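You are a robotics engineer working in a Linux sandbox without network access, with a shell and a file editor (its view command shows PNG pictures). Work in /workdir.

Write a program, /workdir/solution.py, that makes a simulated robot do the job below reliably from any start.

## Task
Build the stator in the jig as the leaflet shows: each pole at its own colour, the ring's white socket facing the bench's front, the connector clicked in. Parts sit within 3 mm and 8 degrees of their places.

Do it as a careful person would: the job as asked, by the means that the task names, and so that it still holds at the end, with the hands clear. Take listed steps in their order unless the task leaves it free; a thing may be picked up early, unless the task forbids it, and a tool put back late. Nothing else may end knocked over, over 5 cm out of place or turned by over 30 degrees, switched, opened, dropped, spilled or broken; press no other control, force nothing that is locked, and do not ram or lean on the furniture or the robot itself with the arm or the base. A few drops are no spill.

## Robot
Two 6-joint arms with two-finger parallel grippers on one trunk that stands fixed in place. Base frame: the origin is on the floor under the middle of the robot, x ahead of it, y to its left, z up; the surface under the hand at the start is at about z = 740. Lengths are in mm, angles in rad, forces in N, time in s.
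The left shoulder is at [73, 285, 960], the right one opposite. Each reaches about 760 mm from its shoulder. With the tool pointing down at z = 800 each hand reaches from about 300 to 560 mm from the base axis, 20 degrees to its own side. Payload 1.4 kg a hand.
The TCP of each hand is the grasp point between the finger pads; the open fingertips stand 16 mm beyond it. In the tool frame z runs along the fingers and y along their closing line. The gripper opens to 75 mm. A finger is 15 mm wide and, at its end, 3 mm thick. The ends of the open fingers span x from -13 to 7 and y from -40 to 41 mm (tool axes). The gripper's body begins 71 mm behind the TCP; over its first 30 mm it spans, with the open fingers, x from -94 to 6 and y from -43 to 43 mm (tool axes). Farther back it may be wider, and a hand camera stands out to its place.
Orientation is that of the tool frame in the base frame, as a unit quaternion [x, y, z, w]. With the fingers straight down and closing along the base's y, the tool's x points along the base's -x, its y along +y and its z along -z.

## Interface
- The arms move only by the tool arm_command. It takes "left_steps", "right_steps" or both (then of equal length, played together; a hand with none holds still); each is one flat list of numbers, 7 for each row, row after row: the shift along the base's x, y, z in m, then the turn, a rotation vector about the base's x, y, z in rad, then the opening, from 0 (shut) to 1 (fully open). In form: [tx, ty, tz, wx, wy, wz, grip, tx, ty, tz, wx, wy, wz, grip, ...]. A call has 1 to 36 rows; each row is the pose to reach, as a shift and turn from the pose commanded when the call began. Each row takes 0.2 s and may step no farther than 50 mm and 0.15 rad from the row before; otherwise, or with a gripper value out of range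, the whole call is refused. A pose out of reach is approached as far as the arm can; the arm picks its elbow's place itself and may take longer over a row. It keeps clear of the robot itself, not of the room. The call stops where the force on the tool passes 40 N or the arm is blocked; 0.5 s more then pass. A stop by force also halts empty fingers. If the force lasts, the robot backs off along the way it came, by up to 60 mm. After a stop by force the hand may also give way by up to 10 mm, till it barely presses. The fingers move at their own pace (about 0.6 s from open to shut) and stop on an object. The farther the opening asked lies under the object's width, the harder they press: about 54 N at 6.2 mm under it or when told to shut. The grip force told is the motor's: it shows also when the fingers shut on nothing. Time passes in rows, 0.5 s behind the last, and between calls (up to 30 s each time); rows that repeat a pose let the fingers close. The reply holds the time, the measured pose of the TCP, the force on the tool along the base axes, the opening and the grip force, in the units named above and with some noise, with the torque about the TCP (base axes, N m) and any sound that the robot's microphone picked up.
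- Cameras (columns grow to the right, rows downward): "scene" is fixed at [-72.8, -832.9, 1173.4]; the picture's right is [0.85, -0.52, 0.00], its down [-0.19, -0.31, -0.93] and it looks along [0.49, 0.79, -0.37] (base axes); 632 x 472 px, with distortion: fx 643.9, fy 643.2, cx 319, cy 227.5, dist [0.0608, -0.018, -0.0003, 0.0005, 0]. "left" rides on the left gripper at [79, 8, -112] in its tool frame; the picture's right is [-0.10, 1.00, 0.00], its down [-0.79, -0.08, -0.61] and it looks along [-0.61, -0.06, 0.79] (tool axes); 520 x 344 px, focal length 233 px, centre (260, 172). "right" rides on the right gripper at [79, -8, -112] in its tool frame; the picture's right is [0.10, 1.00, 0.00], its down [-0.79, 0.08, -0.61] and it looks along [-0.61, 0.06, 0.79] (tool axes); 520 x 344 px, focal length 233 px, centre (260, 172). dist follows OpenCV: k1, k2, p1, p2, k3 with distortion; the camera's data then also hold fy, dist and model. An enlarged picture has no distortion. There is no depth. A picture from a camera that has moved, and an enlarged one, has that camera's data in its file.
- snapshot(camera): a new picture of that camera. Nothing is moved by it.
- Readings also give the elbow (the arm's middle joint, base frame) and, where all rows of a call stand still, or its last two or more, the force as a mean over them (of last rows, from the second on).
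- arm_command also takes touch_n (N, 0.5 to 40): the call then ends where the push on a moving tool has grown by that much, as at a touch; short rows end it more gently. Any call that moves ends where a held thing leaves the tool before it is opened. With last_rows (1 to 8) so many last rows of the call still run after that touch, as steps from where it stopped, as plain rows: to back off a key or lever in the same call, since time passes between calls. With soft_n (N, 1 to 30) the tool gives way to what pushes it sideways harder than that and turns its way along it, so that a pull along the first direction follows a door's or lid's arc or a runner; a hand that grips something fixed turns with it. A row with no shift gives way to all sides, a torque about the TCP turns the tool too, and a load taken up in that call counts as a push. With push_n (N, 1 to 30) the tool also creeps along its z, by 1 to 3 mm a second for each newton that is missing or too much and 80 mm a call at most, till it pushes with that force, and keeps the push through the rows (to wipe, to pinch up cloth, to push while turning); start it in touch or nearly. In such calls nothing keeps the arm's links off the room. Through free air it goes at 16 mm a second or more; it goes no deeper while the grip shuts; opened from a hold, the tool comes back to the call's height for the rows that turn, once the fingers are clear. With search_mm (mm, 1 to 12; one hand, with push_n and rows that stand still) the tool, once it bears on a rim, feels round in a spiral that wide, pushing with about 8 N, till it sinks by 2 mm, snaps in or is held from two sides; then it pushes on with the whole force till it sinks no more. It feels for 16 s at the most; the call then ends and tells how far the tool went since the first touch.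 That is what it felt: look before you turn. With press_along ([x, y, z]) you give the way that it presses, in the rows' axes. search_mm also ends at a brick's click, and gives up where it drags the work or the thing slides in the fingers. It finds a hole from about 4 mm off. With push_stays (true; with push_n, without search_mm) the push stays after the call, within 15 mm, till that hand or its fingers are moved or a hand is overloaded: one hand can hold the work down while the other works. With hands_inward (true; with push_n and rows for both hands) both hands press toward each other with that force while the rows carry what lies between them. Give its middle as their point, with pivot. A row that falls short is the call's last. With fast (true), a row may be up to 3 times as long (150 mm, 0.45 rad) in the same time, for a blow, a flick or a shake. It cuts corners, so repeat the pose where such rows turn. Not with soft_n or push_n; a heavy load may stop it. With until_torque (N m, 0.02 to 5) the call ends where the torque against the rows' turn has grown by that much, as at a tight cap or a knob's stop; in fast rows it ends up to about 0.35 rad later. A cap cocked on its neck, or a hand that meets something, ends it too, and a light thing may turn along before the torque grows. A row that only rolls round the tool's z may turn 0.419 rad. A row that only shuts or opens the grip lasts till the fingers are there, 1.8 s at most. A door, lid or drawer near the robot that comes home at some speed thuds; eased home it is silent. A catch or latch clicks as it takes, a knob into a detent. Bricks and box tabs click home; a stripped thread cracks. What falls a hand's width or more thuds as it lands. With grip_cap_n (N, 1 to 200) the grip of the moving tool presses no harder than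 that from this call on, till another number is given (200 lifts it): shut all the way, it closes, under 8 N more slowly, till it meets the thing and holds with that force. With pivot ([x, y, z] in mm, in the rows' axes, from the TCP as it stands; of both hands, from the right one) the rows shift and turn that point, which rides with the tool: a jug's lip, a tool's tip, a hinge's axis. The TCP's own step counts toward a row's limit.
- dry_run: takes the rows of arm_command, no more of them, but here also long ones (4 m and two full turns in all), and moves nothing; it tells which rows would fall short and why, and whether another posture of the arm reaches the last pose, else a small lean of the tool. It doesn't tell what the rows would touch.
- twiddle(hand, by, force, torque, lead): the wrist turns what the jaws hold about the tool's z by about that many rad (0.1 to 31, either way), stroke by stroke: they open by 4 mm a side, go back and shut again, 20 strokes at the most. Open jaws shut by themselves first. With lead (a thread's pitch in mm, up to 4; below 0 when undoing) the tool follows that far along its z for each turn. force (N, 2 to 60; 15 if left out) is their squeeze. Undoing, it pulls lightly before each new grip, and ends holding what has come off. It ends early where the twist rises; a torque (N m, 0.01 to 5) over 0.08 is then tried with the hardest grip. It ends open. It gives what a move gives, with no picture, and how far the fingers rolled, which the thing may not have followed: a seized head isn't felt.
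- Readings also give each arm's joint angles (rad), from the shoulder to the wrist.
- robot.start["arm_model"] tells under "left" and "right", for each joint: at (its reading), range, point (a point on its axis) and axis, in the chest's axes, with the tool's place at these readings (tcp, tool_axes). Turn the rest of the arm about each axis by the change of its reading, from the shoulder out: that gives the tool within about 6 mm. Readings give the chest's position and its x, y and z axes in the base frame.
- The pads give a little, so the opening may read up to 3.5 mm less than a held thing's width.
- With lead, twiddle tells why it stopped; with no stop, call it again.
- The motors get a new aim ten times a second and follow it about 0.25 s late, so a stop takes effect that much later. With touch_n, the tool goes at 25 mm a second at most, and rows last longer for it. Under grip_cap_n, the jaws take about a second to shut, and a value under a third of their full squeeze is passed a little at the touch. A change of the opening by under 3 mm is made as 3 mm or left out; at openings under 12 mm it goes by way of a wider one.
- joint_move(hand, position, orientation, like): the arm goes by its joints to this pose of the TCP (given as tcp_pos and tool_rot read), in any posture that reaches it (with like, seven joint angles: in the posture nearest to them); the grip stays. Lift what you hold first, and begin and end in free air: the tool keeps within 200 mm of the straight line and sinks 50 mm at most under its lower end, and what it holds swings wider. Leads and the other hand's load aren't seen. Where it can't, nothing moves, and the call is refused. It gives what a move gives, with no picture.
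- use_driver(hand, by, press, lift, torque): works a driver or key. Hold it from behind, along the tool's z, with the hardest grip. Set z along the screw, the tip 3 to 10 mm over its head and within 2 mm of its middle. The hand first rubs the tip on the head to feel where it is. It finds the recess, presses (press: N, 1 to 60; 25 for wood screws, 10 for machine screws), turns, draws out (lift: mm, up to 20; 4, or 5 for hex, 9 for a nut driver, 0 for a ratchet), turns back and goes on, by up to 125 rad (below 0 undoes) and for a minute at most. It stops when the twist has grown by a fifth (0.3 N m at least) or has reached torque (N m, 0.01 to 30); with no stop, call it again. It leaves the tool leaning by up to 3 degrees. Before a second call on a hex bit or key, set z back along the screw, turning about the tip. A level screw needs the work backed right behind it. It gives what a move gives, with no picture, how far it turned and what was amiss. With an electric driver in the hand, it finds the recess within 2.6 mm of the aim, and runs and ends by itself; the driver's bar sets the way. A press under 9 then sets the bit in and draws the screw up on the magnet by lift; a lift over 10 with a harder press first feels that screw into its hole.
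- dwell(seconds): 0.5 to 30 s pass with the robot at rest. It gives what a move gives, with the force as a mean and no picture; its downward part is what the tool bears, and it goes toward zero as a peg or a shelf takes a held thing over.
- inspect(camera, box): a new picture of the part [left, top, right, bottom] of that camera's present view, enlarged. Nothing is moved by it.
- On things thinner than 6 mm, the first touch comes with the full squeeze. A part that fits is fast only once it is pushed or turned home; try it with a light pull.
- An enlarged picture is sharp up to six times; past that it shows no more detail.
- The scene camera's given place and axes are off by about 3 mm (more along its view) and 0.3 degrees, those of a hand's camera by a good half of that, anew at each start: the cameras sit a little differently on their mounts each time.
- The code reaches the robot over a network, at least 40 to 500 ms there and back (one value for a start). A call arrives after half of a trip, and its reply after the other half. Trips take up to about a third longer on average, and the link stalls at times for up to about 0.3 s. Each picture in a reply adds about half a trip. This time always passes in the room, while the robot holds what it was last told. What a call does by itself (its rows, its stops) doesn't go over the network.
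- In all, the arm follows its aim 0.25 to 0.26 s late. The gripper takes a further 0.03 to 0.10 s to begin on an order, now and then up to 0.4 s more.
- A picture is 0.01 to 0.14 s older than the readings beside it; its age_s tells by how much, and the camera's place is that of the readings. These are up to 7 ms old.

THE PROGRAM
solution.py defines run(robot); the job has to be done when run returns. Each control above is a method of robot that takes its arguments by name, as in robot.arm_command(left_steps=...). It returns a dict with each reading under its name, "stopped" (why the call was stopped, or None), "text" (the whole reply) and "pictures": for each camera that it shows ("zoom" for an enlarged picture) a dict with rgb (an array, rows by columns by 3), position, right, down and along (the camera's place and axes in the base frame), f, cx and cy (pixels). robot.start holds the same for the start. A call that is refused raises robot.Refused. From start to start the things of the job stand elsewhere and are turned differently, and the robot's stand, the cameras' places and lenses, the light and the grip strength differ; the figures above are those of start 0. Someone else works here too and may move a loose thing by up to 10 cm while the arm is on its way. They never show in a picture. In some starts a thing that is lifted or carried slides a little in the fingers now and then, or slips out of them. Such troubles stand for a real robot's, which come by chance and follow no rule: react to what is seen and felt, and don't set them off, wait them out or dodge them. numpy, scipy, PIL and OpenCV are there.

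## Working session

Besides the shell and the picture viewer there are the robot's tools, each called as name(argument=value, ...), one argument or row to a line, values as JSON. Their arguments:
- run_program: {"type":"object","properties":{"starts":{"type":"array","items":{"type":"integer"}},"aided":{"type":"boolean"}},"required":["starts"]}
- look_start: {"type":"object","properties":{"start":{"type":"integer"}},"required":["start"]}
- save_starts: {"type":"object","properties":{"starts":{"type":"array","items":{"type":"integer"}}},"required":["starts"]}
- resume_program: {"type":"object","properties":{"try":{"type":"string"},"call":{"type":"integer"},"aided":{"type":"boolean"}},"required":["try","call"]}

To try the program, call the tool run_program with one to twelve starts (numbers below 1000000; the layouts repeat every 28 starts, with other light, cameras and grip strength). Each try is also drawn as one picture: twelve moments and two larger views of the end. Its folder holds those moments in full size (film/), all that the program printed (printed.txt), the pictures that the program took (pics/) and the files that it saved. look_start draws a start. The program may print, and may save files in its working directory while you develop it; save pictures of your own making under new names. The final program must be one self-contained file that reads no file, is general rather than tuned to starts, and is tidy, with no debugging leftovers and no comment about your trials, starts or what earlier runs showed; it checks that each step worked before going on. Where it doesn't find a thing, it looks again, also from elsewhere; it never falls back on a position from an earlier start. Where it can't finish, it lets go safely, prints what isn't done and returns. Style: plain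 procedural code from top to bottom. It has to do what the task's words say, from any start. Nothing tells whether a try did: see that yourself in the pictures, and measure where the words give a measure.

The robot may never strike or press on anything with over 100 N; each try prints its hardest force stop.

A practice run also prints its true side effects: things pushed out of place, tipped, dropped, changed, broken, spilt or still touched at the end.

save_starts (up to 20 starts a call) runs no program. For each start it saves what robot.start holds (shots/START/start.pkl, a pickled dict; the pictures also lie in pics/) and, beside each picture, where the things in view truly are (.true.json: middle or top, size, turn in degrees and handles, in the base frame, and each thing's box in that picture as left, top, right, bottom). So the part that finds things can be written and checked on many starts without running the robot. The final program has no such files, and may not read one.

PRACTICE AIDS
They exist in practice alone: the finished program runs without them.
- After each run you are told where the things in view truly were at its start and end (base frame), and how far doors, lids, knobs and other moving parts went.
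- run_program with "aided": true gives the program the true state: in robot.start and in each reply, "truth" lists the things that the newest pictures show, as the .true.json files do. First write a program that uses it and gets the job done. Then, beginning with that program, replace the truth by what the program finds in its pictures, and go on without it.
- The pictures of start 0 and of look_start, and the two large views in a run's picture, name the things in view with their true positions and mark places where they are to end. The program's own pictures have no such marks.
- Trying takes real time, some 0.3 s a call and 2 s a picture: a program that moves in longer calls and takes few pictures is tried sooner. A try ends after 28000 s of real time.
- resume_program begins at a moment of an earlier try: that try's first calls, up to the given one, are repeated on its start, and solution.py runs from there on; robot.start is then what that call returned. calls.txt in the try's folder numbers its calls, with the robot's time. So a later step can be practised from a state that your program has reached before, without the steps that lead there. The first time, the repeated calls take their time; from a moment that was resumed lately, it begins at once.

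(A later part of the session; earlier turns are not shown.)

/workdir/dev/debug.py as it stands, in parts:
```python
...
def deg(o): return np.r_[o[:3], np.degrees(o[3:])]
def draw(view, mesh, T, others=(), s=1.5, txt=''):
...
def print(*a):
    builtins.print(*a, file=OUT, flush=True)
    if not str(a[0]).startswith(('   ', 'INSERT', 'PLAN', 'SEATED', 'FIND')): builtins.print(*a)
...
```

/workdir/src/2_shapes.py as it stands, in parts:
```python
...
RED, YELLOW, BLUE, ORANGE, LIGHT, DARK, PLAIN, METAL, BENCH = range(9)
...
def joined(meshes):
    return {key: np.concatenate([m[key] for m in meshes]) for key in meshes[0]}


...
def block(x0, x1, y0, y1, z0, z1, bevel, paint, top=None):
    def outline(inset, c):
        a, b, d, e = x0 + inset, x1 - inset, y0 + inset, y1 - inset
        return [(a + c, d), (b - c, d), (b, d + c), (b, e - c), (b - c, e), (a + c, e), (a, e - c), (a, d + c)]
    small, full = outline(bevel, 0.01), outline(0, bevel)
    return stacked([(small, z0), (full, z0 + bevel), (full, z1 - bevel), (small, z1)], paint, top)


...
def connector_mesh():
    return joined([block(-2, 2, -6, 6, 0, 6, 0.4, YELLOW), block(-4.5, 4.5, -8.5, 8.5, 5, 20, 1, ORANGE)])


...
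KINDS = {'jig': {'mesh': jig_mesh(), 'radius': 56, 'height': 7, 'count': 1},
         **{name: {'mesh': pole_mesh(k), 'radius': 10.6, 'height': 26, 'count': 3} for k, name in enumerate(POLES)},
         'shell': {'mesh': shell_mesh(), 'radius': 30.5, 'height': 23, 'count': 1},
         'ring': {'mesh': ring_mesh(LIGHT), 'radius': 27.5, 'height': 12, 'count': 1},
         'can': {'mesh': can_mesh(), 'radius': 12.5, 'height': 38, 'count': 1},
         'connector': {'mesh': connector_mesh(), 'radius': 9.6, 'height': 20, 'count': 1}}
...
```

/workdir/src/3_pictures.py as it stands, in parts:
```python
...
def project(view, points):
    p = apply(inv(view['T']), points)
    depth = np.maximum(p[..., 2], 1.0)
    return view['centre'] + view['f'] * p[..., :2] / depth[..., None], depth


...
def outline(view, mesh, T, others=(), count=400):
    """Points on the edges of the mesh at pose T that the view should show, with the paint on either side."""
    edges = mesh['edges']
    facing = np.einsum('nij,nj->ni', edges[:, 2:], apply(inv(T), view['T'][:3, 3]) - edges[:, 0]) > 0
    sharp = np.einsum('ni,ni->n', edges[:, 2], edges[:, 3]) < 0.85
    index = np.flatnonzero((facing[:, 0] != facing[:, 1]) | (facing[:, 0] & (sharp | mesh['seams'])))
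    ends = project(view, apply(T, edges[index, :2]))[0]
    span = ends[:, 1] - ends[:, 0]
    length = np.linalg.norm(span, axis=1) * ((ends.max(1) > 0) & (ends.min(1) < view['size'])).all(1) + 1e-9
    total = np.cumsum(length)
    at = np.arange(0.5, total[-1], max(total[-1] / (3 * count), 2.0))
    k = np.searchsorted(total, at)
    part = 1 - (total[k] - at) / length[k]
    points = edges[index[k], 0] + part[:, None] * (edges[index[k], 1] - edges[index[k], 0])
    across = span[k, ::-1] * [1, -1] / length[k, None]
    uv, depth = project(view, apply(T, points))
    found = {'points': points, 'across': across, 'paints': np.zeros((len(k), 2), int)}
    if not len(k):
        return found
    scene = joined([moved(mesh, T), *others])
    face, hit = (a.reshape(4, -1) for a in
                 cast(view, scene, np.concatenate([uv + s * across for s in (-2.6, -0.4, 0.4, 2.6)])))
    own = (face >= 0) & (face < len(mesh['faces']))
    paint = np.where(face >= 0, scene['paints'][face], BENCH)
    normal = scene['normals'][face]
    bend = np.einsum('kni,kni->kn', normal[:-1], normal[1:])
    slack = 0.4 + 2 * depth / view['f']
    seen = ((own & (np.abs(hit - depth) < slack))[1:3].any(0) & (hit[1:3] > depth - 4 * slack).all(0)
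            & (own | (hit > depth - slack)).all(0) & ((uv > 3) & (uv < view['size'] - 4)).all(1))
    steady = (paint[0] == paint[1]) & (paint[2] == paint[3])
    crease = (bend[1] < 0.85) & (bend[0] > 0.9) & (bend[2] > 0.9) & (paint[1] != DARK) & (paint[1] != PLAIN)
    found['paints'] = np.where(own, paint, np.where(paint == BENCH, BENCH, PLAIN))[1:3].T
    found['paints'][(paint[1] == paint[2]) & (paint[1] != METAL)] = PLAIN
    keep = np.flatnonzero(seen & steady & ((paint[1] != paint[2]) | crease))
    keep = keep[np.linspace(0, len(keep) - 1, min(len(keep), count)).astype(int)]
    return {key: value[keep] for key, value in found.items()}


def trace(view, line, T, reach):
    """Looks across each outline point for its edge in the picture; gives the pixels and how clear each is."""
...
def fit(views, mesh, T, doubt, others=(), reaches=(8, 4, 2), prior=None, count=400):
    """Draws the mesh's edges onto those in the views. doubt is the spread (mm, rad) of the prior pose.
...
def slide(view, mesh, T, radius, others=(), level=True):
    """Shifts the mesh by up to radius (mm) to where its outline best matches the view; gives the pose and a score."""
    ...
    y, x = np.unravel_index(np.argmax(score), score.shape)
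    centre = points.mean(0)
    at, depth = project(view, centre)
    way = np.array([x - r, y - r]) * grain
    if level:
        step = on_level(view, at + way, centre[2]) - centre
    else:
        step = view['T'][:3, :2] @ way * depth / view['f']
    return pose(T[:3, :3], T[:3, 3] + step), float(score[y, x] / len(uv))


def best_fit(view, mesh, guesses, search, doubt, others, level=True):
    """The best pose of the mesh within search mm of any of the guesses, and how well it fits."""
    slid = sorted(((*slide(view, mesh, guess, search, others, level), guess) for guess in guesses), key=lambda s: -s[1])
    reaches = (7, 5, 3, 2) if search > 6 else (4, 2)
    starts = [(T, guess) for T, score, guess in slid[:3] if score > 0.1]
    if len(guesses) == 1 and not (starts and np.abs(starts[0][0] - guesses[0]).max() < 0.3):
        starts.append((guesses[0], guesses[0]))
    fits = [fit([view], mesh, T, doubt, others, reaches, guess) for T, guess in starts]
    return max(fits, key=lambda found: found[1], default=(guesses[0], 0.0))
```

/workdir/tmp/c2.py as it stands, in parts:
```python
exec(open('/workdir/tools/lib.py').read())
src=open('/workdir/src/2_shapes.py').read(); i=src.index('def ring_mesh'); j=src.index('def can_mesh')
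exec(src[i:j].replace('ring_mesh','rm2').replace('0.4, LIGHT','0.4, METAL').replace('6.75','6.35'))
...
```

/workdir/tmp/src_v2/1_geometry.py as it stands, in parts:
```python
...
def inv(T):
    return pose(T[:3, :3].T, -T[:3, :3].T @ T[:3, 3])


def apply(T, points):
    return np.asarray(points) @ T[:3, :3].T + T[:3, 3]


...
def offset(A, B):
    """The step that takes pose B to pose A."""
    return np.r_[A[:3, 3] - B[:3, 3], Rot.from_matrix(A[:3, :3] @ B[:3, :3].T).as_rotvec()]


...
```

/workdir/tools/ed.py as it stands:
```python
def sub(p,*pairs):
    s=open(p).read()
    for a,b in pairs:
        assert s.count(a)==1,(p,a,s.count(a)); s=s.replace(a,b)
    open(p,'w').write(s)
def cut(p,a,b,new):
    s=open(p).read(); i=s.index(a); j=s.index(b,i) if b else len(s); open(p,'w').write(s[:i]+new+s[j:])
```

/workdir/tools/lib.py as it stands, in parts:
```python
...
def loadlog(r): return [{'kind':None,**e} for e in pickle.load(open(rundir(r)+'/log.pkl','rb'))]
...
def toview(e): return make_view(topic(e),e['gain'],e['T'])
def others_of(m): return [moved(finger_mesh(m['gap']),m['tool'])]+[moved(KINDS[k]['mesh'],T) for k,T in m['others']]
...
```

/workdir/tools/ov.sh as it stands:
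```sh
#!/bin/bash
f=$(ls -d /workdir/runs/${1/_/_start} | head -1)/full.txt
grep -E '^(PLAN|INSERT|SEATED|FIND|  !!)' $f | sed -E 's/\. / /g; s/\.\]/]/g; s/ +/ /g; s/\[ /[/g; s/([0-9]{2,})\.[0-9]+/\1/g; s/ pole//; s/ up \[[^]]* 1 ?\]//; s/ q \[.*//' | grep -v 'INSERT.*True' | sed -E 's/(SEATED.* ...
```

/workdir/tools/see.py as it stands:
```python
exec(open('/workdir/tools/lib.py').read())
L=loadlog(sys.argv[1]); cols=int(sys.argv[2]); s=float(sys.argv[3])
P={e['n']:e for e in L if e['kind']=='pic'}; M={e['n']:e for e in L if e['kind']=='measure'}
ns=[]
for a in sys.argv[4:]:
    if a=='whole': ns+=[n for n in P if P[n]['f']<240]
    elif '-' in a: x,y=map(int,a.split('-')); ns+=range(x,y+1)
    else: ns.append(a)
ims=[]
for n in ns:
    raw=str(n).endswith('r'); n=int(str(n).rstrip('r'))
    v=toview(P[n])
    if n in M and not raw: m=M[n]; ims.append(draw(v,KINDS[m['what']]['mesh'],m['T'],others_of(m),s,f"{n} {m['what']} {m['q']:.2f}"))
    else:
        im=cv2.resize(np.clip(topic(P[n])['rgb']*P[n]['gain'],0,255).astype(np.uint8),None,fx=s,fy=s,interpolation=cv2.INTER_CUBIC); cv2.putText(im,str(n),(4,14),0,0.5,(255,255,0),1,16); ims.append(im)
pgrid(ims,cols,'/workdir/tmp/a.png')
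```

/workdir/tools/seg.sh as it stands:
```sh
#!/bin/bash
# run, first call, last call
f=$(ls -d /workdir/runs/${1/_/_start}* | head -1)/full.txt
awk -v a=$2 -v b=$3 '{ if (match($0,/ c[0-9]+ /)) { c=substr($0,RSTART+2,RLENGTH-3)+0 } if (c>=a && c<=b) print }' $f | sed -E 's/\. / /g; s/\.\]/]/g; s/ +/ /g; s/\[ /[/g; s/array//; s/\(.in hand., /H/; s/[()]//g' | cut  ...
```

View /workdir/tmp/a.png

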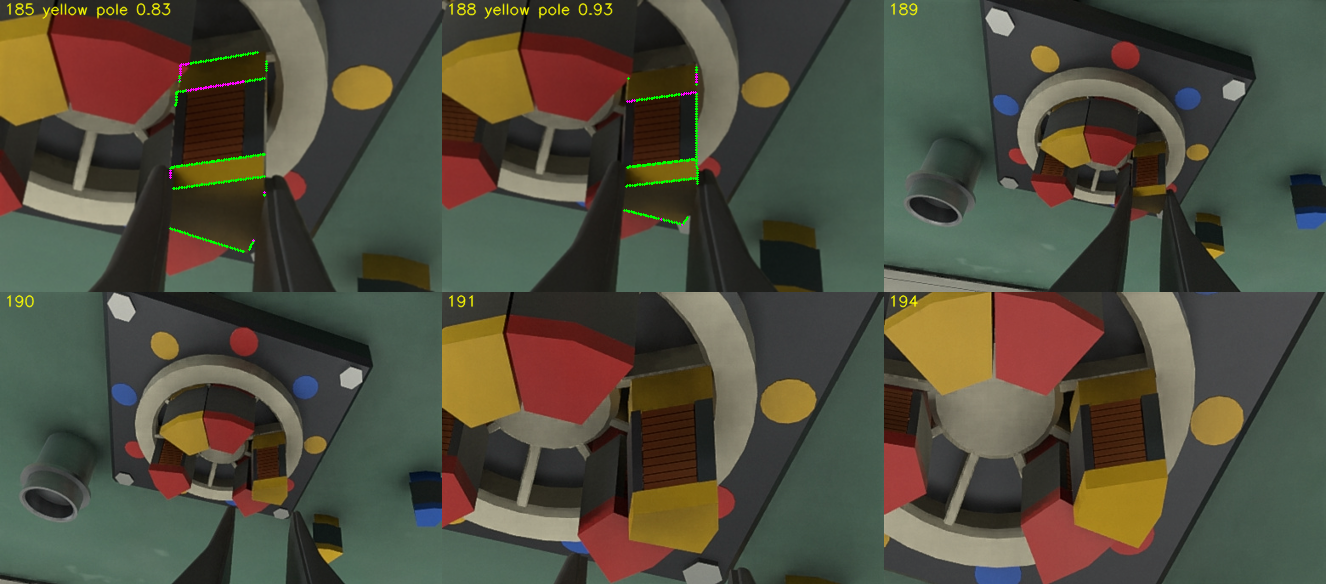

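```bash
cd /workdir && cat > tools/dips.py <<'E'
import sys,re,glob
for d in sorted(sum((glob.glob(f'/workdir/runs/{a}*') for a in sys.argv[1:]),[])):
    print(d.split('/')[-1]); n=0; cur=None; out=[]
    for l in open(d+'/full.txt'):
        if l.startswith('PLAN'): n=0; kind=l.split()[2][:1]; cur=None
        elif l.startswith('     at'):
            at=[float(x) for x in re.search(r'\[([^\]]*)\]',l)[1].split()]; n+=1
            if cur is not None: out[-1]+=f">{at[0]:.1f},{at[1]:.1f},{at[2]:.1f}"; n=0
        elif l.startswith('   tap'): cur=None
        elif l.startswith('   dip'): out.append(f"{kind}{n}:{at[0]:.1f},{at[1]:.1f},{at[2]:.0f}"); cur=1; n=0
    print(' '+' | '.join(o[:64] for o in out))
E
python3 tools/dips.py 023_start10 023_start12 023_start2 023_start4 023_start7
```

```text
023_start10
 r6:-1.1,-1.0,9>0.9,0.0,3.6>0.6,-0.1,-0.7 | r6:1.7,-0.9,9>-0.0,0.4,5.0>0.4,0.0,-0.7 | r4:0.3,1.3,8>0.0,0.1,3.9>0.1,-0.1,-0.6 | y5:0.4,-1.1,9>0.1,-0.0,3.6 | y6:-0.7,0.3,9>0.7,-0.2,2.6 | y6:1.9,0.6,9>0.4,-0.7,5.4>1.6,2.0,5.3 | y3:1.1,0.6,7>-0.2,0.0,2.7 | b4:0.0,-1.0,9>0.5,1.0,4.3 | b5:-0.3,0.9,8>0.3,-1.7,6.0>0.5,-2.2,4.2 | b7:0.8,-0.1,8>0.0,-0.1,5.7>0.8,-0.6,4.7>1.2,-2.0,4.2 | s5:0.0,1.1,22>0.7,-1.5,18.0>0.5,-0.8,8.9>0.3,-0.1,0.6 | r4:0.9,0.3,7>-1.2,-0.2,1.4 | c3:1.5,0.4,30>-0.9,-0.3,23.7>0.1,0.2,16.0>-0.2,0.2,8.9>0.3,0.3,1 | c12:-1.2,-0.5,7>-0.1,-0.2,4.6>-1.2,-0.8,4.5 | c9:-1.0,-0.3,5>-0.9,0.3,4.6>-3.2,-0.5,4.3 | c7:-1.0,0.2,7>-0.5,0.6,4.7>-0.9,0.1,4.7 | c2:-0.1,-0.5,7>0.5,-0.2,4.8>-1.4,-1.4,4.7 | c6:-1.9,0.0,6>-1.6,0.3,4.7>-2.3,0.6,4.6>-0.2,-3.4,6.1 | c3:0.8,-0.4,7>1.3,0.0,4.8>-2.0,-0.8,4.6 | c6:-1.7,-1.3,7>-0.7,-0.8,4.8>-1.9,-1.2,4.7 | c5:-1.8,0.2,7>-1.4,-0.3,7.0>-3.2,-0.5,7.0 | c4:1.4,-0.7,8>1.9,-0.5,4.3>1.9,0.1,4.3 | c7:-0.8,-0.8,8>1.1,0.3,0.0>0.3,-0.1,-0.9
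023_start12
 r9:0.4,-0.6,8>0.6,0.5,2.9 | r4:-1.2,1.1,9>0.8,-0.2,1.8 | r6:0.5,1.2,10>0.4,-1.3,6.8>0.4,-1.0,5.3>0.4,-1.0,5.4 | r2:0.0,0.3,7>0.0,-0.3,4.8>0.4,0.9,1.2 | y9:0.2,1.2,9>0.4,-0.5,5.0>0.6,-0.3,-0.4 | y4:0.6,-0.8,9>-1.0,2.6,5.8>0.3,0.3,3.5
023_start2
 r5:-0.5,-0.4,8>0.8,-0.0,3.4>0.7,0.3,-0.5 | r9:0.3,-0.3,8>0.4,0.4,4.8>0.4,-0.1,-0.2 | r5:0.5,1.8,11>0.5,-0.1,3.3>-0.0,1.2,-0.8 | y9:-0.0,1.2,10>0.3,-0.6,5.7>0.5,0.4,0.3 | y9:0.7,-0.7,9>0.2,0.8,5.5>-0.8,-0.2,0.1 | y5:1.3,0.9,10>0.1,-0.4,0.8 | b4:0.0,-0.5,8>0.6,1.3,3.2 | b10:0.6,0.6,9>-0.0,-0.3,5.4>0.7,0.4,1.2 | b3:1.3,-0.4,8>0.1,-0.4,5.0>0.7,-1.5,0.1 | s5:1.2,0.8,21>-0.7,-0.3,16.9>-1.0,-0.3,7.6>-0.9,-0.4,-0.3 | r3:0.6,0.3,6>-0.6,-0.3,2.8>-0.1,-0.1,0.2 | c2:0.9,0.5,31>-1.5,-0.8,23.6>-0.0,-0.1,19.6>-1.1,-0.1,11.3>-0.5,
023_start4
 r5:-1.2,-0.9,10>0.6,0.1,4.0>0.4,-0.1,-0.7 | r6:-0.2,-1.6,9>0.1,0.0,3.5>0.8,0.9,-0.0 | r3:1.8,0.1,9>0.0,-0.6,4.8>-0.7,-0.5,-0.7 | y4:-0.0,1.1,8>0.4,-0.3,2.9
023_start7
 r4:-0.8,0.9,9>0.7,-0.1,3.0 | r5:0.2,-0.9,8>0.2,0.4,5.8>0.2,-0.1,-0.6
```

```bash
cd /workdir && f=runs/023_start10/full.txt; n=$(grep -n 'PLAN.*connector' $f | head -1 | cut -d: -f1); tail -n +$n $f | grep -E -A4 '^(PLAN|   dip|INSERT)' | grep -E '^(PLAN|   dip|INSERT|     at)' | sed -E 's/\. / /g; s/ +/ /g' | cut -c1-170
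```

```text
PLAN c802 connector [ 516.63 -345.3 744.89] up [ 1 -0.01 -0 ] right bench [ 481 -279.34 744.5 ] effort 8.34 z [ 0.08 -0.04 -1 ] [ 0.04 0.08 -1 ] q [ 0.02 0.75 1.7 0.59 -0
PLAN c818 connector [ 473.67 -287.05 743.08] up [1 0 0.02] right seat [ 475.25 -127.55 793.07] effort 5.51 z [ 0.29 0.5 -0.82] [ 0.82 0.06 -0.57] q [ 0.5 0.39 2.42 -0.63 
 dip c884 6.2 [ 0 9 0 -5 0 0.]
 at #505 [-0.1 -0.25 4.58 0.5 0.02 1.1 ] 
 dip c928 3.6 [0 2 0 0 0 0.]
 at #538 [-0.92 0.29 4.64 0.07 -0.17 -0.17] 
 dip c964 6.0 [ 0 5 0 -2 0 0.]
 at #565 [-0.46 0.57 4.7 0.06 0.26 1.71] 
 dip c980 5.7 [ 0 7 0 -1 -2 0.]
 at #577 [ 0.45 -0.2 4.78 -0.58 0.33 0.51] 
 dip c1012 5.1 [0 5 0 0 0 0.]
 at #601 [-1.63 0.26 4.71 0.12 0.04 0.86] 
 dip c1036 6.1 [-1 7 0 0 0 0.]
 at #619 [ 1.31 0.01 4.83 1.88 0.36 -1.39] 
 dip c1068 6.3 [0 7 2 0 0 0.]
 at #643 [-0.65 -0.79 4.77 -0.2 0.43 0.13] 
 dip c1096 6.0 [-2 4 2 -1 0 0.]
 at #664 [-1.45 -0.3 7.05 0.9 0.87 -0.28] 
 dip c1120 7.1 [ 0 9 0 -1 0 0.]
 at #682 [ 1.85 -0.48 4.34 0.6 -0.03 -0.14] 
INSERT c1127 False
PLAN c1135 connector [ 328.89 -123.27 752.06] up [ 1 0 -0.04] right seat [ 479.49 -124.63 793.73] effort 5.31 z [-0.23 0.52 -0.82] [ 0.82 0.04 -0.57] q [ 0.52 0.42 2.37 -
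 dip c1176 6.9 [ 0 19 0 0 -1 0.]
 at #716 [ 1.07 0.33 0.03 1.51 -0.62 -1.47] 
INSERT c1179 True
```

```bash
cd /workdir && python3 tools/see.py 023_10 3 0.95 503r 503 505 575r 617r 680r 711r 714r 714
```

```text
(no output)
```

View /workdir/tmp/a.png

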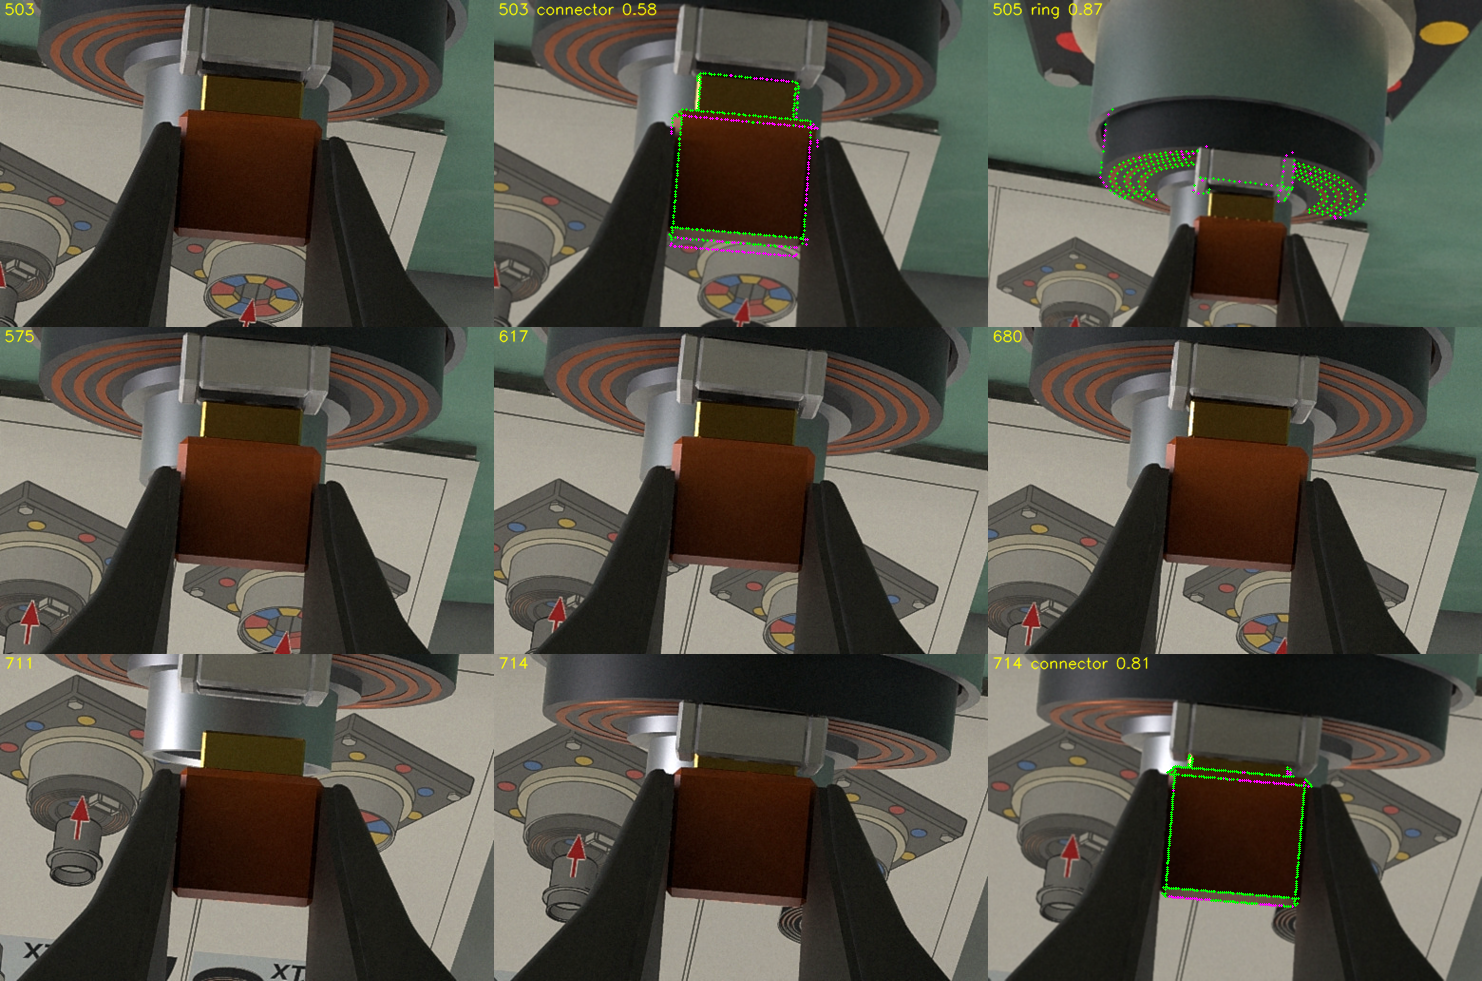

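```bash
cd /workdir && tools/seg.sh 023_10 818 884 140 | grep -E 'connector|move' | cut -c1-120; echo; tools/seg.sh 023_10 1135 1180 140 | grep -E 'connector' | cut -c1-120
```

```text
PLAN c818 connector [473.67 -287.05 743.08] up [1 0 0.02] right seat [475.25 -127.55 793.07] effort 5.51 z [0.29 0.5 -0.
 move c820 t=1011.2 right rows 48 to [467.12 -296.17 789.14] err [-1 -3 8 -6 3 0] [-1.46 -0.29 -0.7 ] gap 30.2
 #459 connector q=0.85 [-2.36 1.73 3.22 0.25 -0.65 -0.71] 
 move c822 t=1013.4 right rows 5 to [464.97 -292.33 772.82] err [1 1 1 2 -5 -6] [-1 1.56 0.21] gap 30.2
 #460 connector q=0.77 [-1.35 1.08 -0.91 -0 -0.05 0.12] 
 move c824 t=1015.4 right rows 4 to [464.08 -292.45 760.4 ] err [-0 -4 4 -0 -2 2] [-0.56 0.38 0.91] gap 30.2
 #461 connector q=0.77 [-0.46 0.53 -0.16 0.06 -0.06 0.04] 
 #462 connector q=0.77 [0.11 -1.12 0.22 0.05 -0.05 -0.09] 
 #463 connector q=0.76 [0.26 0.99 0.69 0.08 -0.1 0.07] 
 move c831 t=1022.3 right rows 4 to [465.15 -294.26 771 ] err [0 5 -1 -7 0 0] [0.52 -0.18 -1.45] gap 16.3
 #464 connector q=0.47 [-0.01 -0.03 0.37 0 -0 -0 ] H[9.69, -1.07, 23.76]
 #465 connector q=0.71 [0.44 -1.14 -1.26 -6.73 4.95 -0.69] H[8.17, -0.13, 24.71]
 move c835 t=1032.3 right rows 40 to [459.84 -128.2 840.35] err [3 2 2 9 -3 -1] [-2.98 0.29 -2.55] gap 16.3
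 #466 connector q=0.66 [-1.31 -0.06 0.19 -0 0 0 ] H[8.93, -0.07, 23.63]
 #470 connector q=0.67 [-0.72 -0.11 0.21 -0 0 0 ] H[9.28, -0.08, 22.96]
 #473 connector q=0.67 [-0.13 -0.02 0.03 -0 0 0 ] H[9.34, -0.09, 22.84]
 move c848 t=1041.3 right rows 4 to [464.05 -127.17 829.29] err [4 -2 -3 9 0 -2] [-0.99 1.06 0.3 ] gap 16.3
 #476 connector q=0.68 [0.38 0.06 -0.1 -0 0 0 ] H[9.16, -0.07, 23.19]
 #479 connector q=0.64 [-0.38 -0.04 0.1 -0 0 -0 ] H[9.34, -0.08, 22.84]
 move c856 t=1046.7 right rows 4 to [464.03 -130.52 826.98] err [0 4 -2 8 0 4] [-1.29 -0.43 -2.13] gap 16.3
 #482 connector q=0.67 [-0.11 -0.01 0.02 0 -0 0 ] H[9.4 , -0.07, 22.74]
 #485 connector q=0.69 [-0.11 -0.01 0.02 -0 -0 0 ] H[9.47, -0.07, 22.64]
 move c864 t=1052.2 right rows 5 to [464.78 -124.53 822.28] err [2 -1 6 -7 -6 -5] [-1.36 0.83 -0.84] gap 16.3
 #488 connector q=0.65 [-0.1 -0 0.01 -0 -0 0 ] H[9.53, -0.06, 22.56]
 #491 connector q=0.65 [-0.02 0 0.01 -0 -0 0 ] H[9.53, -0.06, 22.54]
 #494 connector q=0.66 [0.01 -0.01 -0 -0 -0 0 ] H[9.53, -0.07, 22.55]
 move c876 t=1059.8 right rows 3 to [465.54 -128.87 820.9 ] err [-1 4 2 0 2 2] [-0.93 -1.18 -2.26] gap 16.3
 #497 connector q=0.58 [-0.02 -0 0.01 -0 -0 0 ] H[9.53, -0.06, 22.53]
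 #500 connector q=0.67 [0.03 -0 -0.01 -0 -0 0 ] H[9.53, -0.07, 22.56]
 #503 connector q=0.58 [-0.16 -0.01 0.08 0 -0 0 ] H[9.58, -0.06, 22.39]

PLAN c1135 connector [328.89 -123.27 752.06] up [1 0 -0.04] right seat [479.49 -124.63 793.73] effort 5.31 z [-0.23 0.52
 #688 connector q=0.85 [-1.1 -0.21 -0.43 0.01 -0.14 0.49] 
 #689 connector q=0.77 [-0.52 -1.61 -0.27 0.06 -0.05 -0.19] 
 #690 connector q=0.79 [0.23 0.08 0.56 0.13 -0.04 -0.02] 
 #691 connector q=0.79 [-0.13 -0.27 -0.11 0.11 -0.07 0.12] 
 #692 connector q=0.76 [0.01 0.61 0.07 0 0 0 ] H[8.96, -0.16, 22.62]
 #693 connector q=0.80 [1.6 0.21 -0.05 -0 -0 0 ] H[8.07, -0.03, 23.97]
 #696 connector q=0.80 [0.25 0.02 -0.02 -0 -0 0 ] H[7.94, -0.02, 24.18]
 #699 connector q=0.77 [-0.14 -0.02 -0.01 0 -0 -0 ] H[8.03, -0.03, 24.07]
 #702 connector q=0.79 [0.09 0.01 0 -0 -0 -0 ] H[7.98, -0.02, 24.14]
 #705 connector q=0.78 [0.04 -0 0 -0 -0 -0 ] H[7.95, -0.02, 24.18]
 #708 connector q=0.77 [0.05 0.01 -0 -0 -0 -0 ] H[7.92, -0.02, 24.23]
 #711 connector q=0.79 [-0.12 -0.01 0 -0 -0 -0 ] H[7.99, -0.02, 24.13]
 #714 connector q=0.81 [0.04 0.01 -0.01 -0 -0 0 ] H[7.97, -0.01, 24.17]
```

```bash
cd /workdir && cp -r src tmp/src_v3 && cat > tmp/e1.py <<'E'
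exec(open('/workdir/tools/ed.py').read())
p='/workdir/src/3_pictures.py'
sub(p,
('''    """Points on the edges of the mesh at pose T that the view should show, with the paint on either side."""''',
 '''    """Points on the edges of the mesh at pose T that the view should show, with the paint on either side, and
    the length of those edges in pixels."""'''),
('''    found = {'points': points, 'across': across, 'paints': np.zeros((len(k), 2), int)}
    if not len(k):
        return found
''','''    if not len(k):
        return {'points': points, 'across': across, 'paints': np.zeros((0, 2), int), 'length': 0.0}
'''),
('''    found['paints'] = np.where(own, paint, np.where(paint == BENCH, BENCH, PLAIN))[1:3].T
    found['paints'][(paint[1] == paint[2]) & (paint[1] != METAL)] = PLAIN
    keep = np.flatnonzero(seen & steady & ((paint[1] != paint[2]) | crease))
    keep = keep[np.linspace(0, len(keep) - 1, min(len(keep), count)).astype(int)]
    return {key: value[keep] for key, value in found.items()}
''','''    paints = np.where(own, paint, np.where(paint == BENCH, BENCH, PLAIN))[1:3].T
    paints[(paint[1] == paint[2]) & (paint[1] != METAL)] = PLAIN
    shown = seen & steady & ((paint[1] != paint[2]) | crease)
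    keep = np.flatnonzero(shown)[np.linspace(0, shown.sum() - 1, min(shown.sum(), count)).astype(int)]
    return {'points': points[keep], 'across': across[keep], 'paints': paints[keep], 'length': shown.mean() * total[-1]}
'''),
("float(score[y, x] / len(uv))","(score[y, x] / len(uv) - SL) * line['length'] * usable.mean()"),
)
cut(p,'def best_fit',None,'''def support(view, mesh, others, T, quality):
    """How much the view speaks for a fitted pose; one with little outline in sight fits too easily."""
    return (quality - 0.3) * outline(view, mesh, T, others, 150)['length']


def best_fit(view, mesh, guesses, search, doubt, others, level=True, favour=1.0):
    """The best pose of the mesh within search mm of any of the guesses, and how well it fits. What comes of the
    first guess counts favour times as much."""
    slid = sorted(((*slide(view, mesh, guess, search, others, level), guess) for guess in guesses), key=lambda s: -s[1])
    starts = [(T, guess) for rank, (T, score, guess) in enumerate(slid)
              if score > 0 and (rank < 3 or (guess is guesses[0] and favour > 1))]
    if not any(np.abs(T - guesses[0]).max() < 0.3 for T, guess in starts if guess is guesses[0]):
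        starts.append((guesses[0], guesses[0]))
    fits = [fit([view], mesh, T, doubt, others, (7, 5, 3, 2) if search > 6 else (4, 2), guess) for T, guess in starts]
    return fits[np.argmax([support(view, mesh, others, *found) * (favour if guess is guesses[0] else 1)
                           for found, (_, guess) in zip(fits, starts)])]


SL = 0.1


''')
E
python3 tmp/e1.py && cat > tmp/t1.py <<'E'
exec(open('/workdir/tools/lib.py').read())
for r in sorted(glob.glob('/workdir/runs/023*')):
    r=r.split('/')[-1]; L=loadlog(r); P={e['n']:e for e in L if e['kind']=='pic'}; k=0
    for m in L:
        if m['kind']=='measure' and m.get('held') and m['search']==9:
            k+=1
            if k>5: break
            v=toview(P[m['n']]); mesh=KINDS[m['what']]['mesh']; o=others_of(m); g=m['guesses']
            res=[]
            for i,x in enumerate(g):
                T,s=slide(v,mesh,x,9,o,False); T,q=fit([v],mesh,T,m['doubt'],o,(7,5,3,2),x); res.append((s,q,support(v,mesh,o,T,q),np.degrees(offset(T,m['T0'])[3:]@m['tool'][:3,1])))
            g=[g[5]]+g[:5]+g[6:]
            T,q=best_fit(v,mesh,g,9,m['doubt'],o,False,1.2)
            sw=lambda T:np.degrees(offset(T,m['T0'])[3:]@m['tool'][:3,1])
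            print(r[9:],m['n'],m['what'][:3],f"old {m['q']:.2f} {sw(m['T']):.0f} new {q:.2f} {sw(T):.0f} |",' '.join(f"{s:.0f}/{u:.0f}@{a:.0f}" for s,q,u,a in res[1:10]))
E
python3 tmp/t1.py
```

```text
1 201 blu old 0.70 -21 new 0.78 -7 | 195/192@-27 138/82@-21 95/254@-11 191/231@-7 174/178@-0 167/155@4 152/101@14 120/77@17 115/18@18
1 280 blu old 0.57 1 new 0.65 12 | 169/74@-28 173/82@-21 171/26@-12 98/41@-6 95/88@2 177/132@12 176/118@12 177/134@15 184/126@28
1 287 blu old 0.95 -13 new 0.93 -13 | 209/109@-28 230/69@-20 229/243@-13 81/71@-8 183/79@2 223/74@5 228/134@14 232/137@19 214/123@23
1 290 blu old 0.68 -2 new 0.84 24 | 190/94@-20 202/106@-17 208/110@-11 224/140@-4 142/188@-1 135/236@15 227/64@14 224/228@24 190/229@24
1 293 blu old 0.86 1 new 0.86 26 | 213/93@-19 213/118@-16 200/114@-13 210/130@-7 112/167@1 91/138@16 88/225@24 208/236@26 210/241@26
10 306 blu old 0.57 1 new 0.62 -0 | 52/-59@-24 26/28@-22 33/58@-13 44/2@-5 168/138@0 145/163@1 110/168@1 84/156@3 64/78@5
10 309 blu old 0.54 1 new 0.57 -0 | 25/-44@-36 19/-25@-20 33/-23@-20 34/-43@-12 34/-62@-1 130/79@1 80/36@2 72/-34@9 57/-70@20
10 347 blu old 0.80 18 new 0.59 -2 | 161/105@-24 156/110@-21 136/191@-10 140/184@-5 143/172@-2 93/204@-4 91/109@18 115/86@23 79/85@24
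10 465 con old 0.71 -8 new 0.72 -8 | 288/196@-27 354/290@-9 466/284@-9 488/278@-9 523/376@-8 476/363@-8 328/385@-8 321/306@4 332/448@-7
12 188 yel old 0.93 9 new 0.92 9 | 109/99@-25 121/89@-19 125/85@-11 106/55@-0 159/303@6 287/340@9 236/367@9 160/355@9 92/307@9
2 275 blu old 0.69 -0 new 0.66 -0 | 50/211@-3 55/204@-1 83/173@-2 137/196@-0 160/201@-0 110/200@0 88/59@9 80/18@13 60/51@16
```

```bash
cd /workdir && cat > tmp/t2.py <<'E'
exec(open('/workdir/tools/lib.py').read())
ims=[]
for r,n,idx in (('023_1',201,(5,3)),('023_10',347,(5,6)),('023_10',465,(5,None))):
    L=loadlog(r); P={e['n']:e for e in L if e['kind']=='pic'}; m=[e for e in L if e['kind']=='measure' and e['n']==n][0]
    v=toview(P[n]); mesh=KINDS[m['what']]['mesh']; o=others_of(m); g=m['guesses']
    crop=lambda im:im[90:620,260:780]
    ims.append(crop(cv2.resize(np.clip(v['rgb']*1.5,0,255).astype(np.uint8),None,fx=2,fy=2,interpolation=cv2.INTER_CUBIC)))
    for i in idx:
        x=g[5 if i is None else i]; d=m['doubt'] if i is not None else [4,4,4,1e-4,1e-4,1e-4]
        T,s=slide(v,mesh,x,9,o,False); T,q=fit([v],mesh,T,d,o,(7,5,3,2),x)
        im=crop(draw(v,mesh,T,o,2)).copy(); cv2.putText(im,f"{n} q{q:.2f} s{support(v,mesh,o,T,q):.0f} {np.rint(deg(offset(inv(m['tool'])@T,inv(m['tool'])@m['T0'])))}",(4,14),0,0.5,(255,255,0),1,16); ims.append(im)
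pgrid([cv2.resize(i,None,fx=0.85,fy=0.85,interpolation=cv2.INTER_AREA) for i in ims],3,'/workdir/tmp/a.png')
E
python3 tmp/t2.py
```

```text
(no output)
```

View /workdir/tmp/a.png

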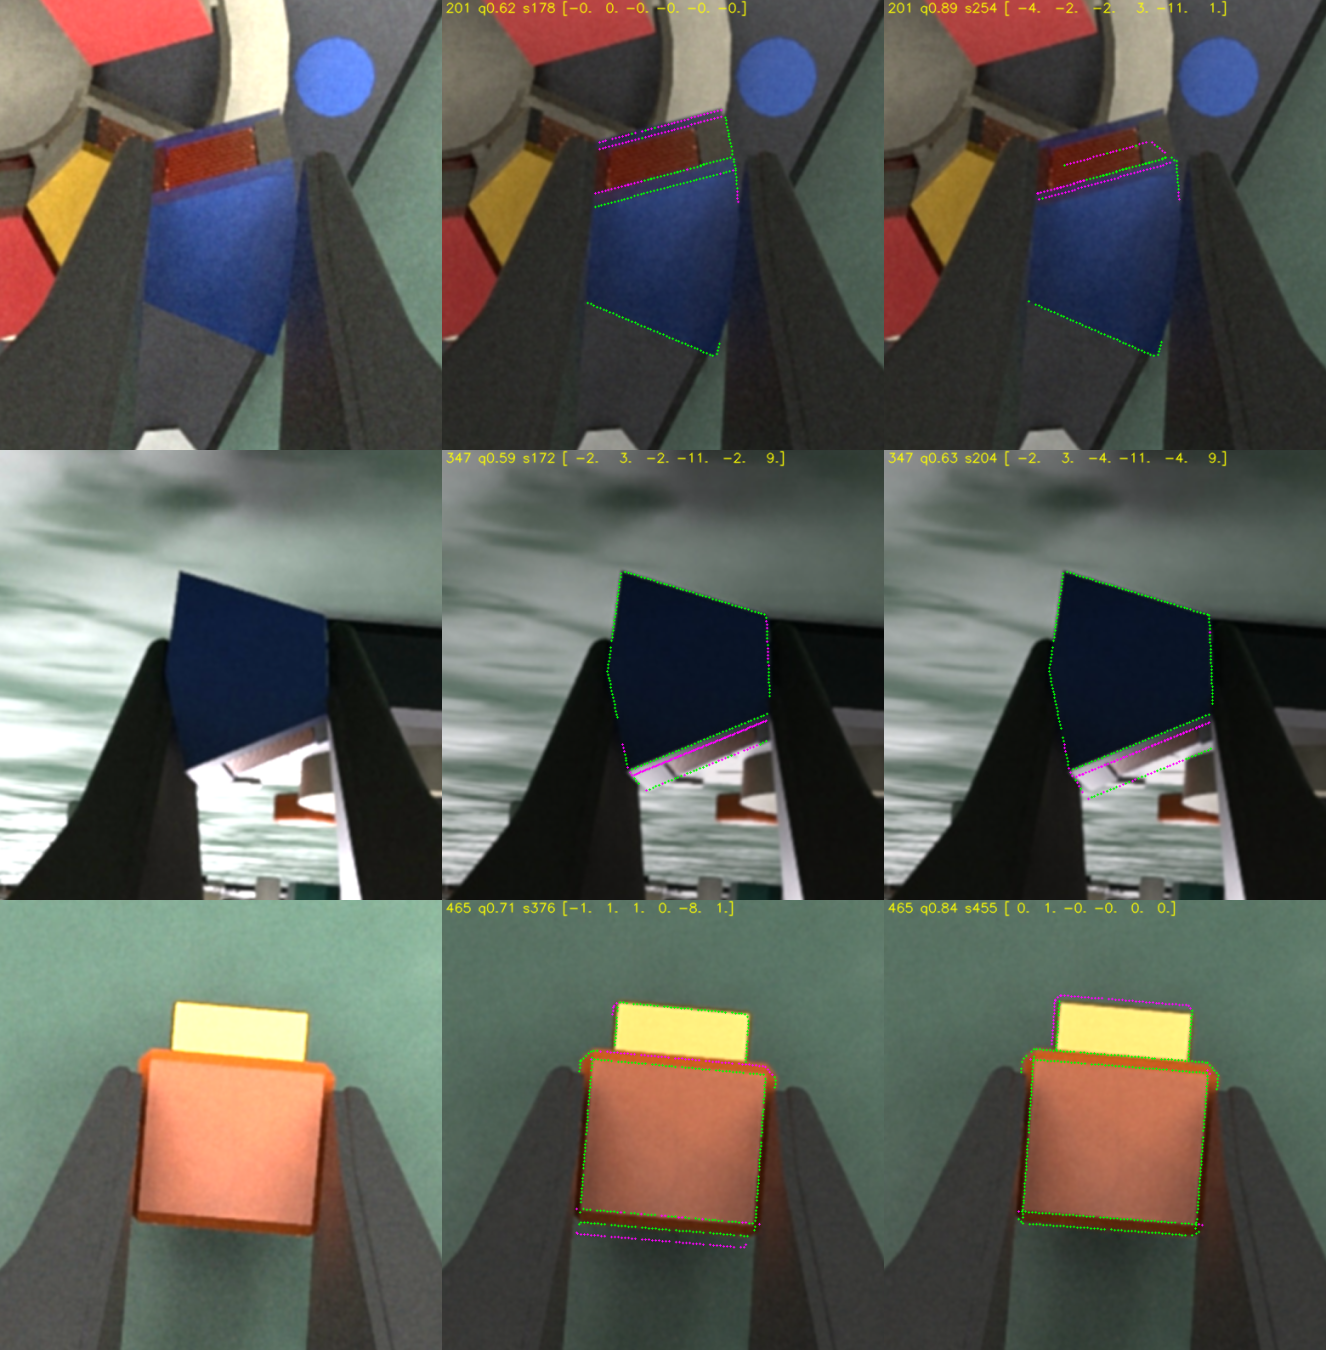

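```bash
cd /workdir && cat > tmp/t3.py <<'E'
exec(open('/workdir/tools/lib.py').read())
# residual of each class of connector edge, in mm, outward positive
rows=[]
for r in sorted(glob.glob('/workdir/runs/02[0-3]*'))+sorted(glob.glob('/workdir/runs/01[6-9]*')):
    if not os.path.exists(r+'/log.pkl'): continue
    r=r.split('/')[-1]; L=loadlog(r); P={e['n']:e for e in L if e['kind']=='pic'}
    M=[m for m in L if m['kind']=='measure' and m['what']=='connector' and m['q']>0.74 and 'search' in m]
    print(r,len(M),[(m['n'],round(m['q'],2),*np.round(apply(inv(m['T']),P[m['n']]['T'][:3,3])).astype(int).tolist()) for m in M[::max(1,len(M)//4)]])
E
python3 tmp/t3.py
```

```text
020_start0 33 [(76, 0.82, 176, 1, 9), (97, 0.81, 148, 6, 26), (175, 0.77, 148, 7, 25), (246, 0.86, 149, 6, 13), (280, 0.85, 149, 5, 22)]
021_start0 11 [(1, 0.85, 177, 4, 20), (3, 0.82, 150, 8, 19), (5, 0.78, 150, 8, 17), (9, 0.78, 150, 8, 17), (15, 0.74, 150, 8, 17), (22, 0.9, 149, 7, 42)]
022_start0 15 [(2, 0.9, 89, 9, 165), (5, 0.85, 91, 8, 131), (14, 0.86, 91, 8, 131), (23, 0.82, 91, 8, 131), (32, 0.79, 91, 8, 131)]
023_start1 0 []
023_start10 31 [(453, 0.99, 152, 1, 100), (460, 0.77, 165, 7, 20), (690, 0.79, 150, 8, 20), (705, 0.78, 152, 7, 20), (722, 0.85, 100, 6, 124)]
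023_start12 0 []
023_start2 0 []
023_start4 0 []
023_start7 0 []
016_start0 0 []
017_start0 0 []
018_start0 0 []
019_start0 0 []
```

```bash
cd /workdir && cat > tmp/t4.py <<'E'
exec(open('/workdir/tools/lib.py').read())
from scipy.optimize import minimize
D=[]
for r,ns in (('020_0',(76,97,246,280)),('021_0',(1,3,22)),('022_0',(2,5)),('023_10',(453,460,690,705,711,722))):
    L=loadlog(r); P={e['n']:e for e in L if e['kind']=='pic'}; M={m['n']:m for m in L if m['kind']=='measure'}
    D+=[(toview(P[n]),M[n]['T'],others_of(M[n]),n) for n in ns]
def mk(w=6,t=2,z0=0,b=0.4,z1=5,B=1): return joined([block(-t,t,-w,w,z0,6.5,b,YELLOW),block(-4.5,4.5,-8.5,8.5,z1,20,B,ORANGE)])
def ev(**k):
    mesh=mk(**k); qs=[];ds=[]
    for v,T,o,n in D:
        T2,q=fit([v],mesh,T,[2,2,2,.03,.03,.03],o[:1] if n not in (2,5,722,22) else o,(4,2,2)); qs.append(q)
        l=outline(v,mesh,T2,o); px,cl=trace(v,l,T2,4); uv=project(v,apply(T2,l['points']))[0]; e=np.linalg.norm(px-uv,axis=1)[cl>0.15]; ds.append(np.minimum(e,2).mean())
    print(k,round(np.mean(qs),3),round(np.mean(ds),3))
ev()
for k in (dict(z0=0.3),dict(z0=-0.3),dict(w=5.8),dict(w=6.2),dict(b=0.2),dict(b=0.6),dict(t=1.7),dict(t=2.3),dict(B=0.85),dict(B=1.15),dict(z1=4.8),dict(z1=5.2)): ev(**k)
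E
python3 tmp/t4.py
```

```text
{} 0.836 0.419
{'z0': 0.3} 0.848 0.404
{'z0': -0.3} 0.799 0.424
{'w': 5.8} 0.819 0.454
{'w': 6.2} 0.831 0.453
{'b': 0.2} 0.851 0.376
{'b': 0.6} 0.806 0.476
{'t': 1.7} 0.84 0.422
{'t': 2.3} 0.829 0.424
{'B': 0.85} 0.711 0.717
{'B': 1.15} 0.796 0.606
{'z1': 4.8} 0.845 0.508
{'z1': 5.2} 0.794 0.526
```

```bash
cd /workdir && cat > tmp/e2.py <<'E'
exec(open('/workdir/tools/ed.py').read())
sub('/workdir/src/2_shapes.py',("block(-2, 2, -6, 6, 0, 6, 0.4, YELLOW)","block(-2, 2, -6, 6, 0.1, 6, 0.2, YELLOW)"))
sub('/workdir/src/3_pictures.py',
('''    paints = np.where(own, paint, np.where(paint == BENCH, BENCH, PLAIN))[1:3].T
''','''    ray = T[:3, 3] - view['T'][:3, 3]
    sheen = (np.abs(normal @ ray) < GR * np.linalg.norm(ray)) & (paint < LIGHT)
    paints = np.where((own & ~sheen) | (paint == BENCH), paint, PLAIN)[1:3].T
'''),("SL = 0.1","SL, GR = 0.1, 0.35"))
E
python3 tmp/e2.py; python3 tmp/t1.py; cat > tmp/t5.py <<'E'
exec(open('/workdir/tools/lib.py').read())
out=[]
for r in ('023_1','023_10','023_2','023_12'):
    L=loadlog(r); P={e['n']:e for e in L if e['kind']=='pic'}
    M=[m for m in L if m['kind']=='measure' and m.get('held') and m['search']==2.5 and 'pole' in m['what'] and (r!='023_1' or m['n']<202)]
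    for m in M[::3]+[m for m in M if m['q']<0.72]:
        v=toview(P[m['n']]); mesh=KINDS[m['what']]['mesh']; o=others_of(m); row=[]
        for GR in (0,0.35):
            T,q=best_fit(v,mesh,m['guesses'],2.5,m['doubt'],o,False); d=offset(T,m['T0']); row+=[q,np.linalg.norm(d[:3]),np.degrees(np.linalg.norm(d[3:]))]
        out.append(row)
        if min(row[0],row[3])<0.66: print(r,m['n'],np.array(row))
print(np.percentile(out,[5,25,50,75,95],axis=0))
E
python3 tmp/t5.py
```

```text
1 201 blu old 0.70 -21 new 0.87 -0 | 81/62@-31 138/80@-21 93/191@-13 97/173@-10 94/316@-0 167/140@4 152/101@14 120/67@17 115/33@22
1 280 blu old 0.57 1 new 0.85 2 | 93/71@-27 93/78@-27 103/86@-18 98/65@-5 95/109@2 99/218@7 97/254@12 177/149@13 184/127@28
1 287 blu old 0.95 -13 new 0.85 5 | 74/198@-23 84/119@-23 88/304@-16 77/7@-8 39/211@5 78/230@7 84/276@10 231/180@13 214/123@23
1 290 blu old 0.68 -2 new 0.96 24 | 190/94@-20 202/107@-18 74/127@-13 75/142@-4 82/-56@-1 135/236@15 87/172@14 84/274@24 42/85@23
1 293 blu old 0.86 1 new 0.95 26 | 213/93@-19 213/136@-15 82/135@-14 75/90@-0 60/163@1 91/152@16 86/184@21 95/271@26 92/271@26
10 306 blu old 0.57 1 new 0.66 -0 | 17/5@-28 25/1@-19 20/95@-14 20/-39@-14 122/104@-2 110/88@-0 88/-66@12 72/108@2 63/69@14
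10 309 blu old 0.54 1 new 0.61 1 | 26/-26@-35 21/-31@-28 22/19@-17 24/-33@-13 26/59@-0 113/157@1 84/-128@14 74/-40@17 61/-155@29
10 347 blu old 0.80 18 new 0.85 -1 | 159/100@-24 152/115@-20 78/65@-14 82/-1@2 92/329@-1 93/332@-3 91/242@18 66/124@22 52/84@24
10 465 con old 0.71 -8 new 0.74 -8 | 391/253@-27 198/297@-9 434/287@-9 423/329@-8 527/385@-8 503/361@-8 217/437@3 222/365@-8 184/401@4
12 188 yel old 0.93 9 new 0.93 8 | 39/111@-29 121/89@-19 125/85@-11 106/55@-0 159/303@6 284/341@9 236/367@9 160/355@9 113/305@9
2 275 blu old 0.69 -0 new 0.79 -0 | 40/-57@-21 57/-20@-15 98/64@-6 104/115@-2 141/142@-1 91/267@0 81/103@5 61/-63@12 61/-94@18
023_1 200 [0.63 0.03 0.08 0.87 0.07 0.09]
023_10 305 [0.6  0.1  0.31 0.7  0.13 0.32]
023_10 305 [0.6  0.1  0.31 0.7  0.13 0.32]
023_10 308 [0.62 0.14 0.41 0.71 0.16 0.4 ]
023_10 346 [0.23 2.99 1.77 0.29 2.24 3.34]
023_2 274 [0.65 0.19 0.1  0.79 0.06 0.11]
023_12 187 [0.32 1.26 3.51 0.32 1.25 3.49]
[[0.64 0.03 0.04 0.7  0.03 0.03]
 [0.83 0.07 0.11 0.84 0.07 0.1 ]
 [0.87 0.14 0.21 0.88 0.14 0.21]
 [0.89 0.33 0.46 0.9  0.33 0.46]
 [0.96 0.97 2.18 0.96 0.97 2.21]]
```

```bash
cd /workdir && tools/ov.sh 023_1 | tail -14; grep -n 'identify jig' runs/023_start1/full.txt | grep True | awk '{print $2}' | tr '\n' ' '; echo; grep -n 'identify jig' runs/023_start12/full.txt | grep True | awk '{print $2}' | tr '\n' ' '
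```

```text
FIND c1053 survey
FIND c1079 surveyed [('jig', 436, -151, 758), ('red', 447, -134, 766), ('red', 447, -168, 767), ('yel', 422, -163, 767), ('yel', 433, -130, 767), ('bl
PLAN c1079 blue [310 -171 747] right seat [455 -144 754 ] effort 1.03 z [-0.23 -0.13 -0.97] [-0.09 0.24 -0.97]
INSERT c1611 False
PLAN c1618 blue [308 -128 752] right seat [455 -144 754 ] effort 1.04 z [-0.23 0.12 -0.97] [-0.09 0.24 -0.97]
INSERT c2150 False
FIND c2157 again blue [313 -134 767]
FIND c2160 found [293 -150 742] [0.34 -0.94 0 ]
FIND c2160 survey
FIND c2193 surveyed [('jig', 436, -151, 758), ('red', 447, -134, 766), ('red', 447, -168, 767), ('yel', 422, -163, 767), ('yel', 433, -130, 767), ('bl
PLAN c2193 blue [292 -148 746] up [0.34 -0.94 -0 ] right bench [294 -160 740] effort 8.4 z [-0.05 0.77 -0.63] [0.11 -0.63 -0.77]
PLAN c2222 blue [292 -161 751] right seat [455 -144 754 ] effort 0.99 z [0 -0.26 -0.97] [-0.09 0.24 -0.97]
SEATED c2530 blue True 2.78
PLAN c2530 blue [462 -145 762] left seat [432 -170 754 ] effort inf z [0.27 -0.72 -0.64] [-0.75 0.14 -0.64]
#8 #20 #31 #33 #37 #39 #320 #675 #683 #1403 #1419 
#8 #22 #32 #34 #38 #193 #197 #201 #203 #205 #207 #209 #211 #215 #217 #221 #226 #232 #234 #236 #238 #241 #243 
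```

```bash
cd /workdir && python3 tools/see.py 023_1 3 0.8 320r 675r 1403r && cp tmp/a.png tmp/b.png && python3 tools/see.py 023_12 3 0.8 193r 197r 209r && python3 -c "
import cv2,numpy as np
cv2.imwrite('/workdir/tmp/a.png',np.vstack([cv2.imread('/workdir/tmp/b.png'),cv2.imread('/workdir/tmp/a.png')]))"
```

```text
(no output)
```

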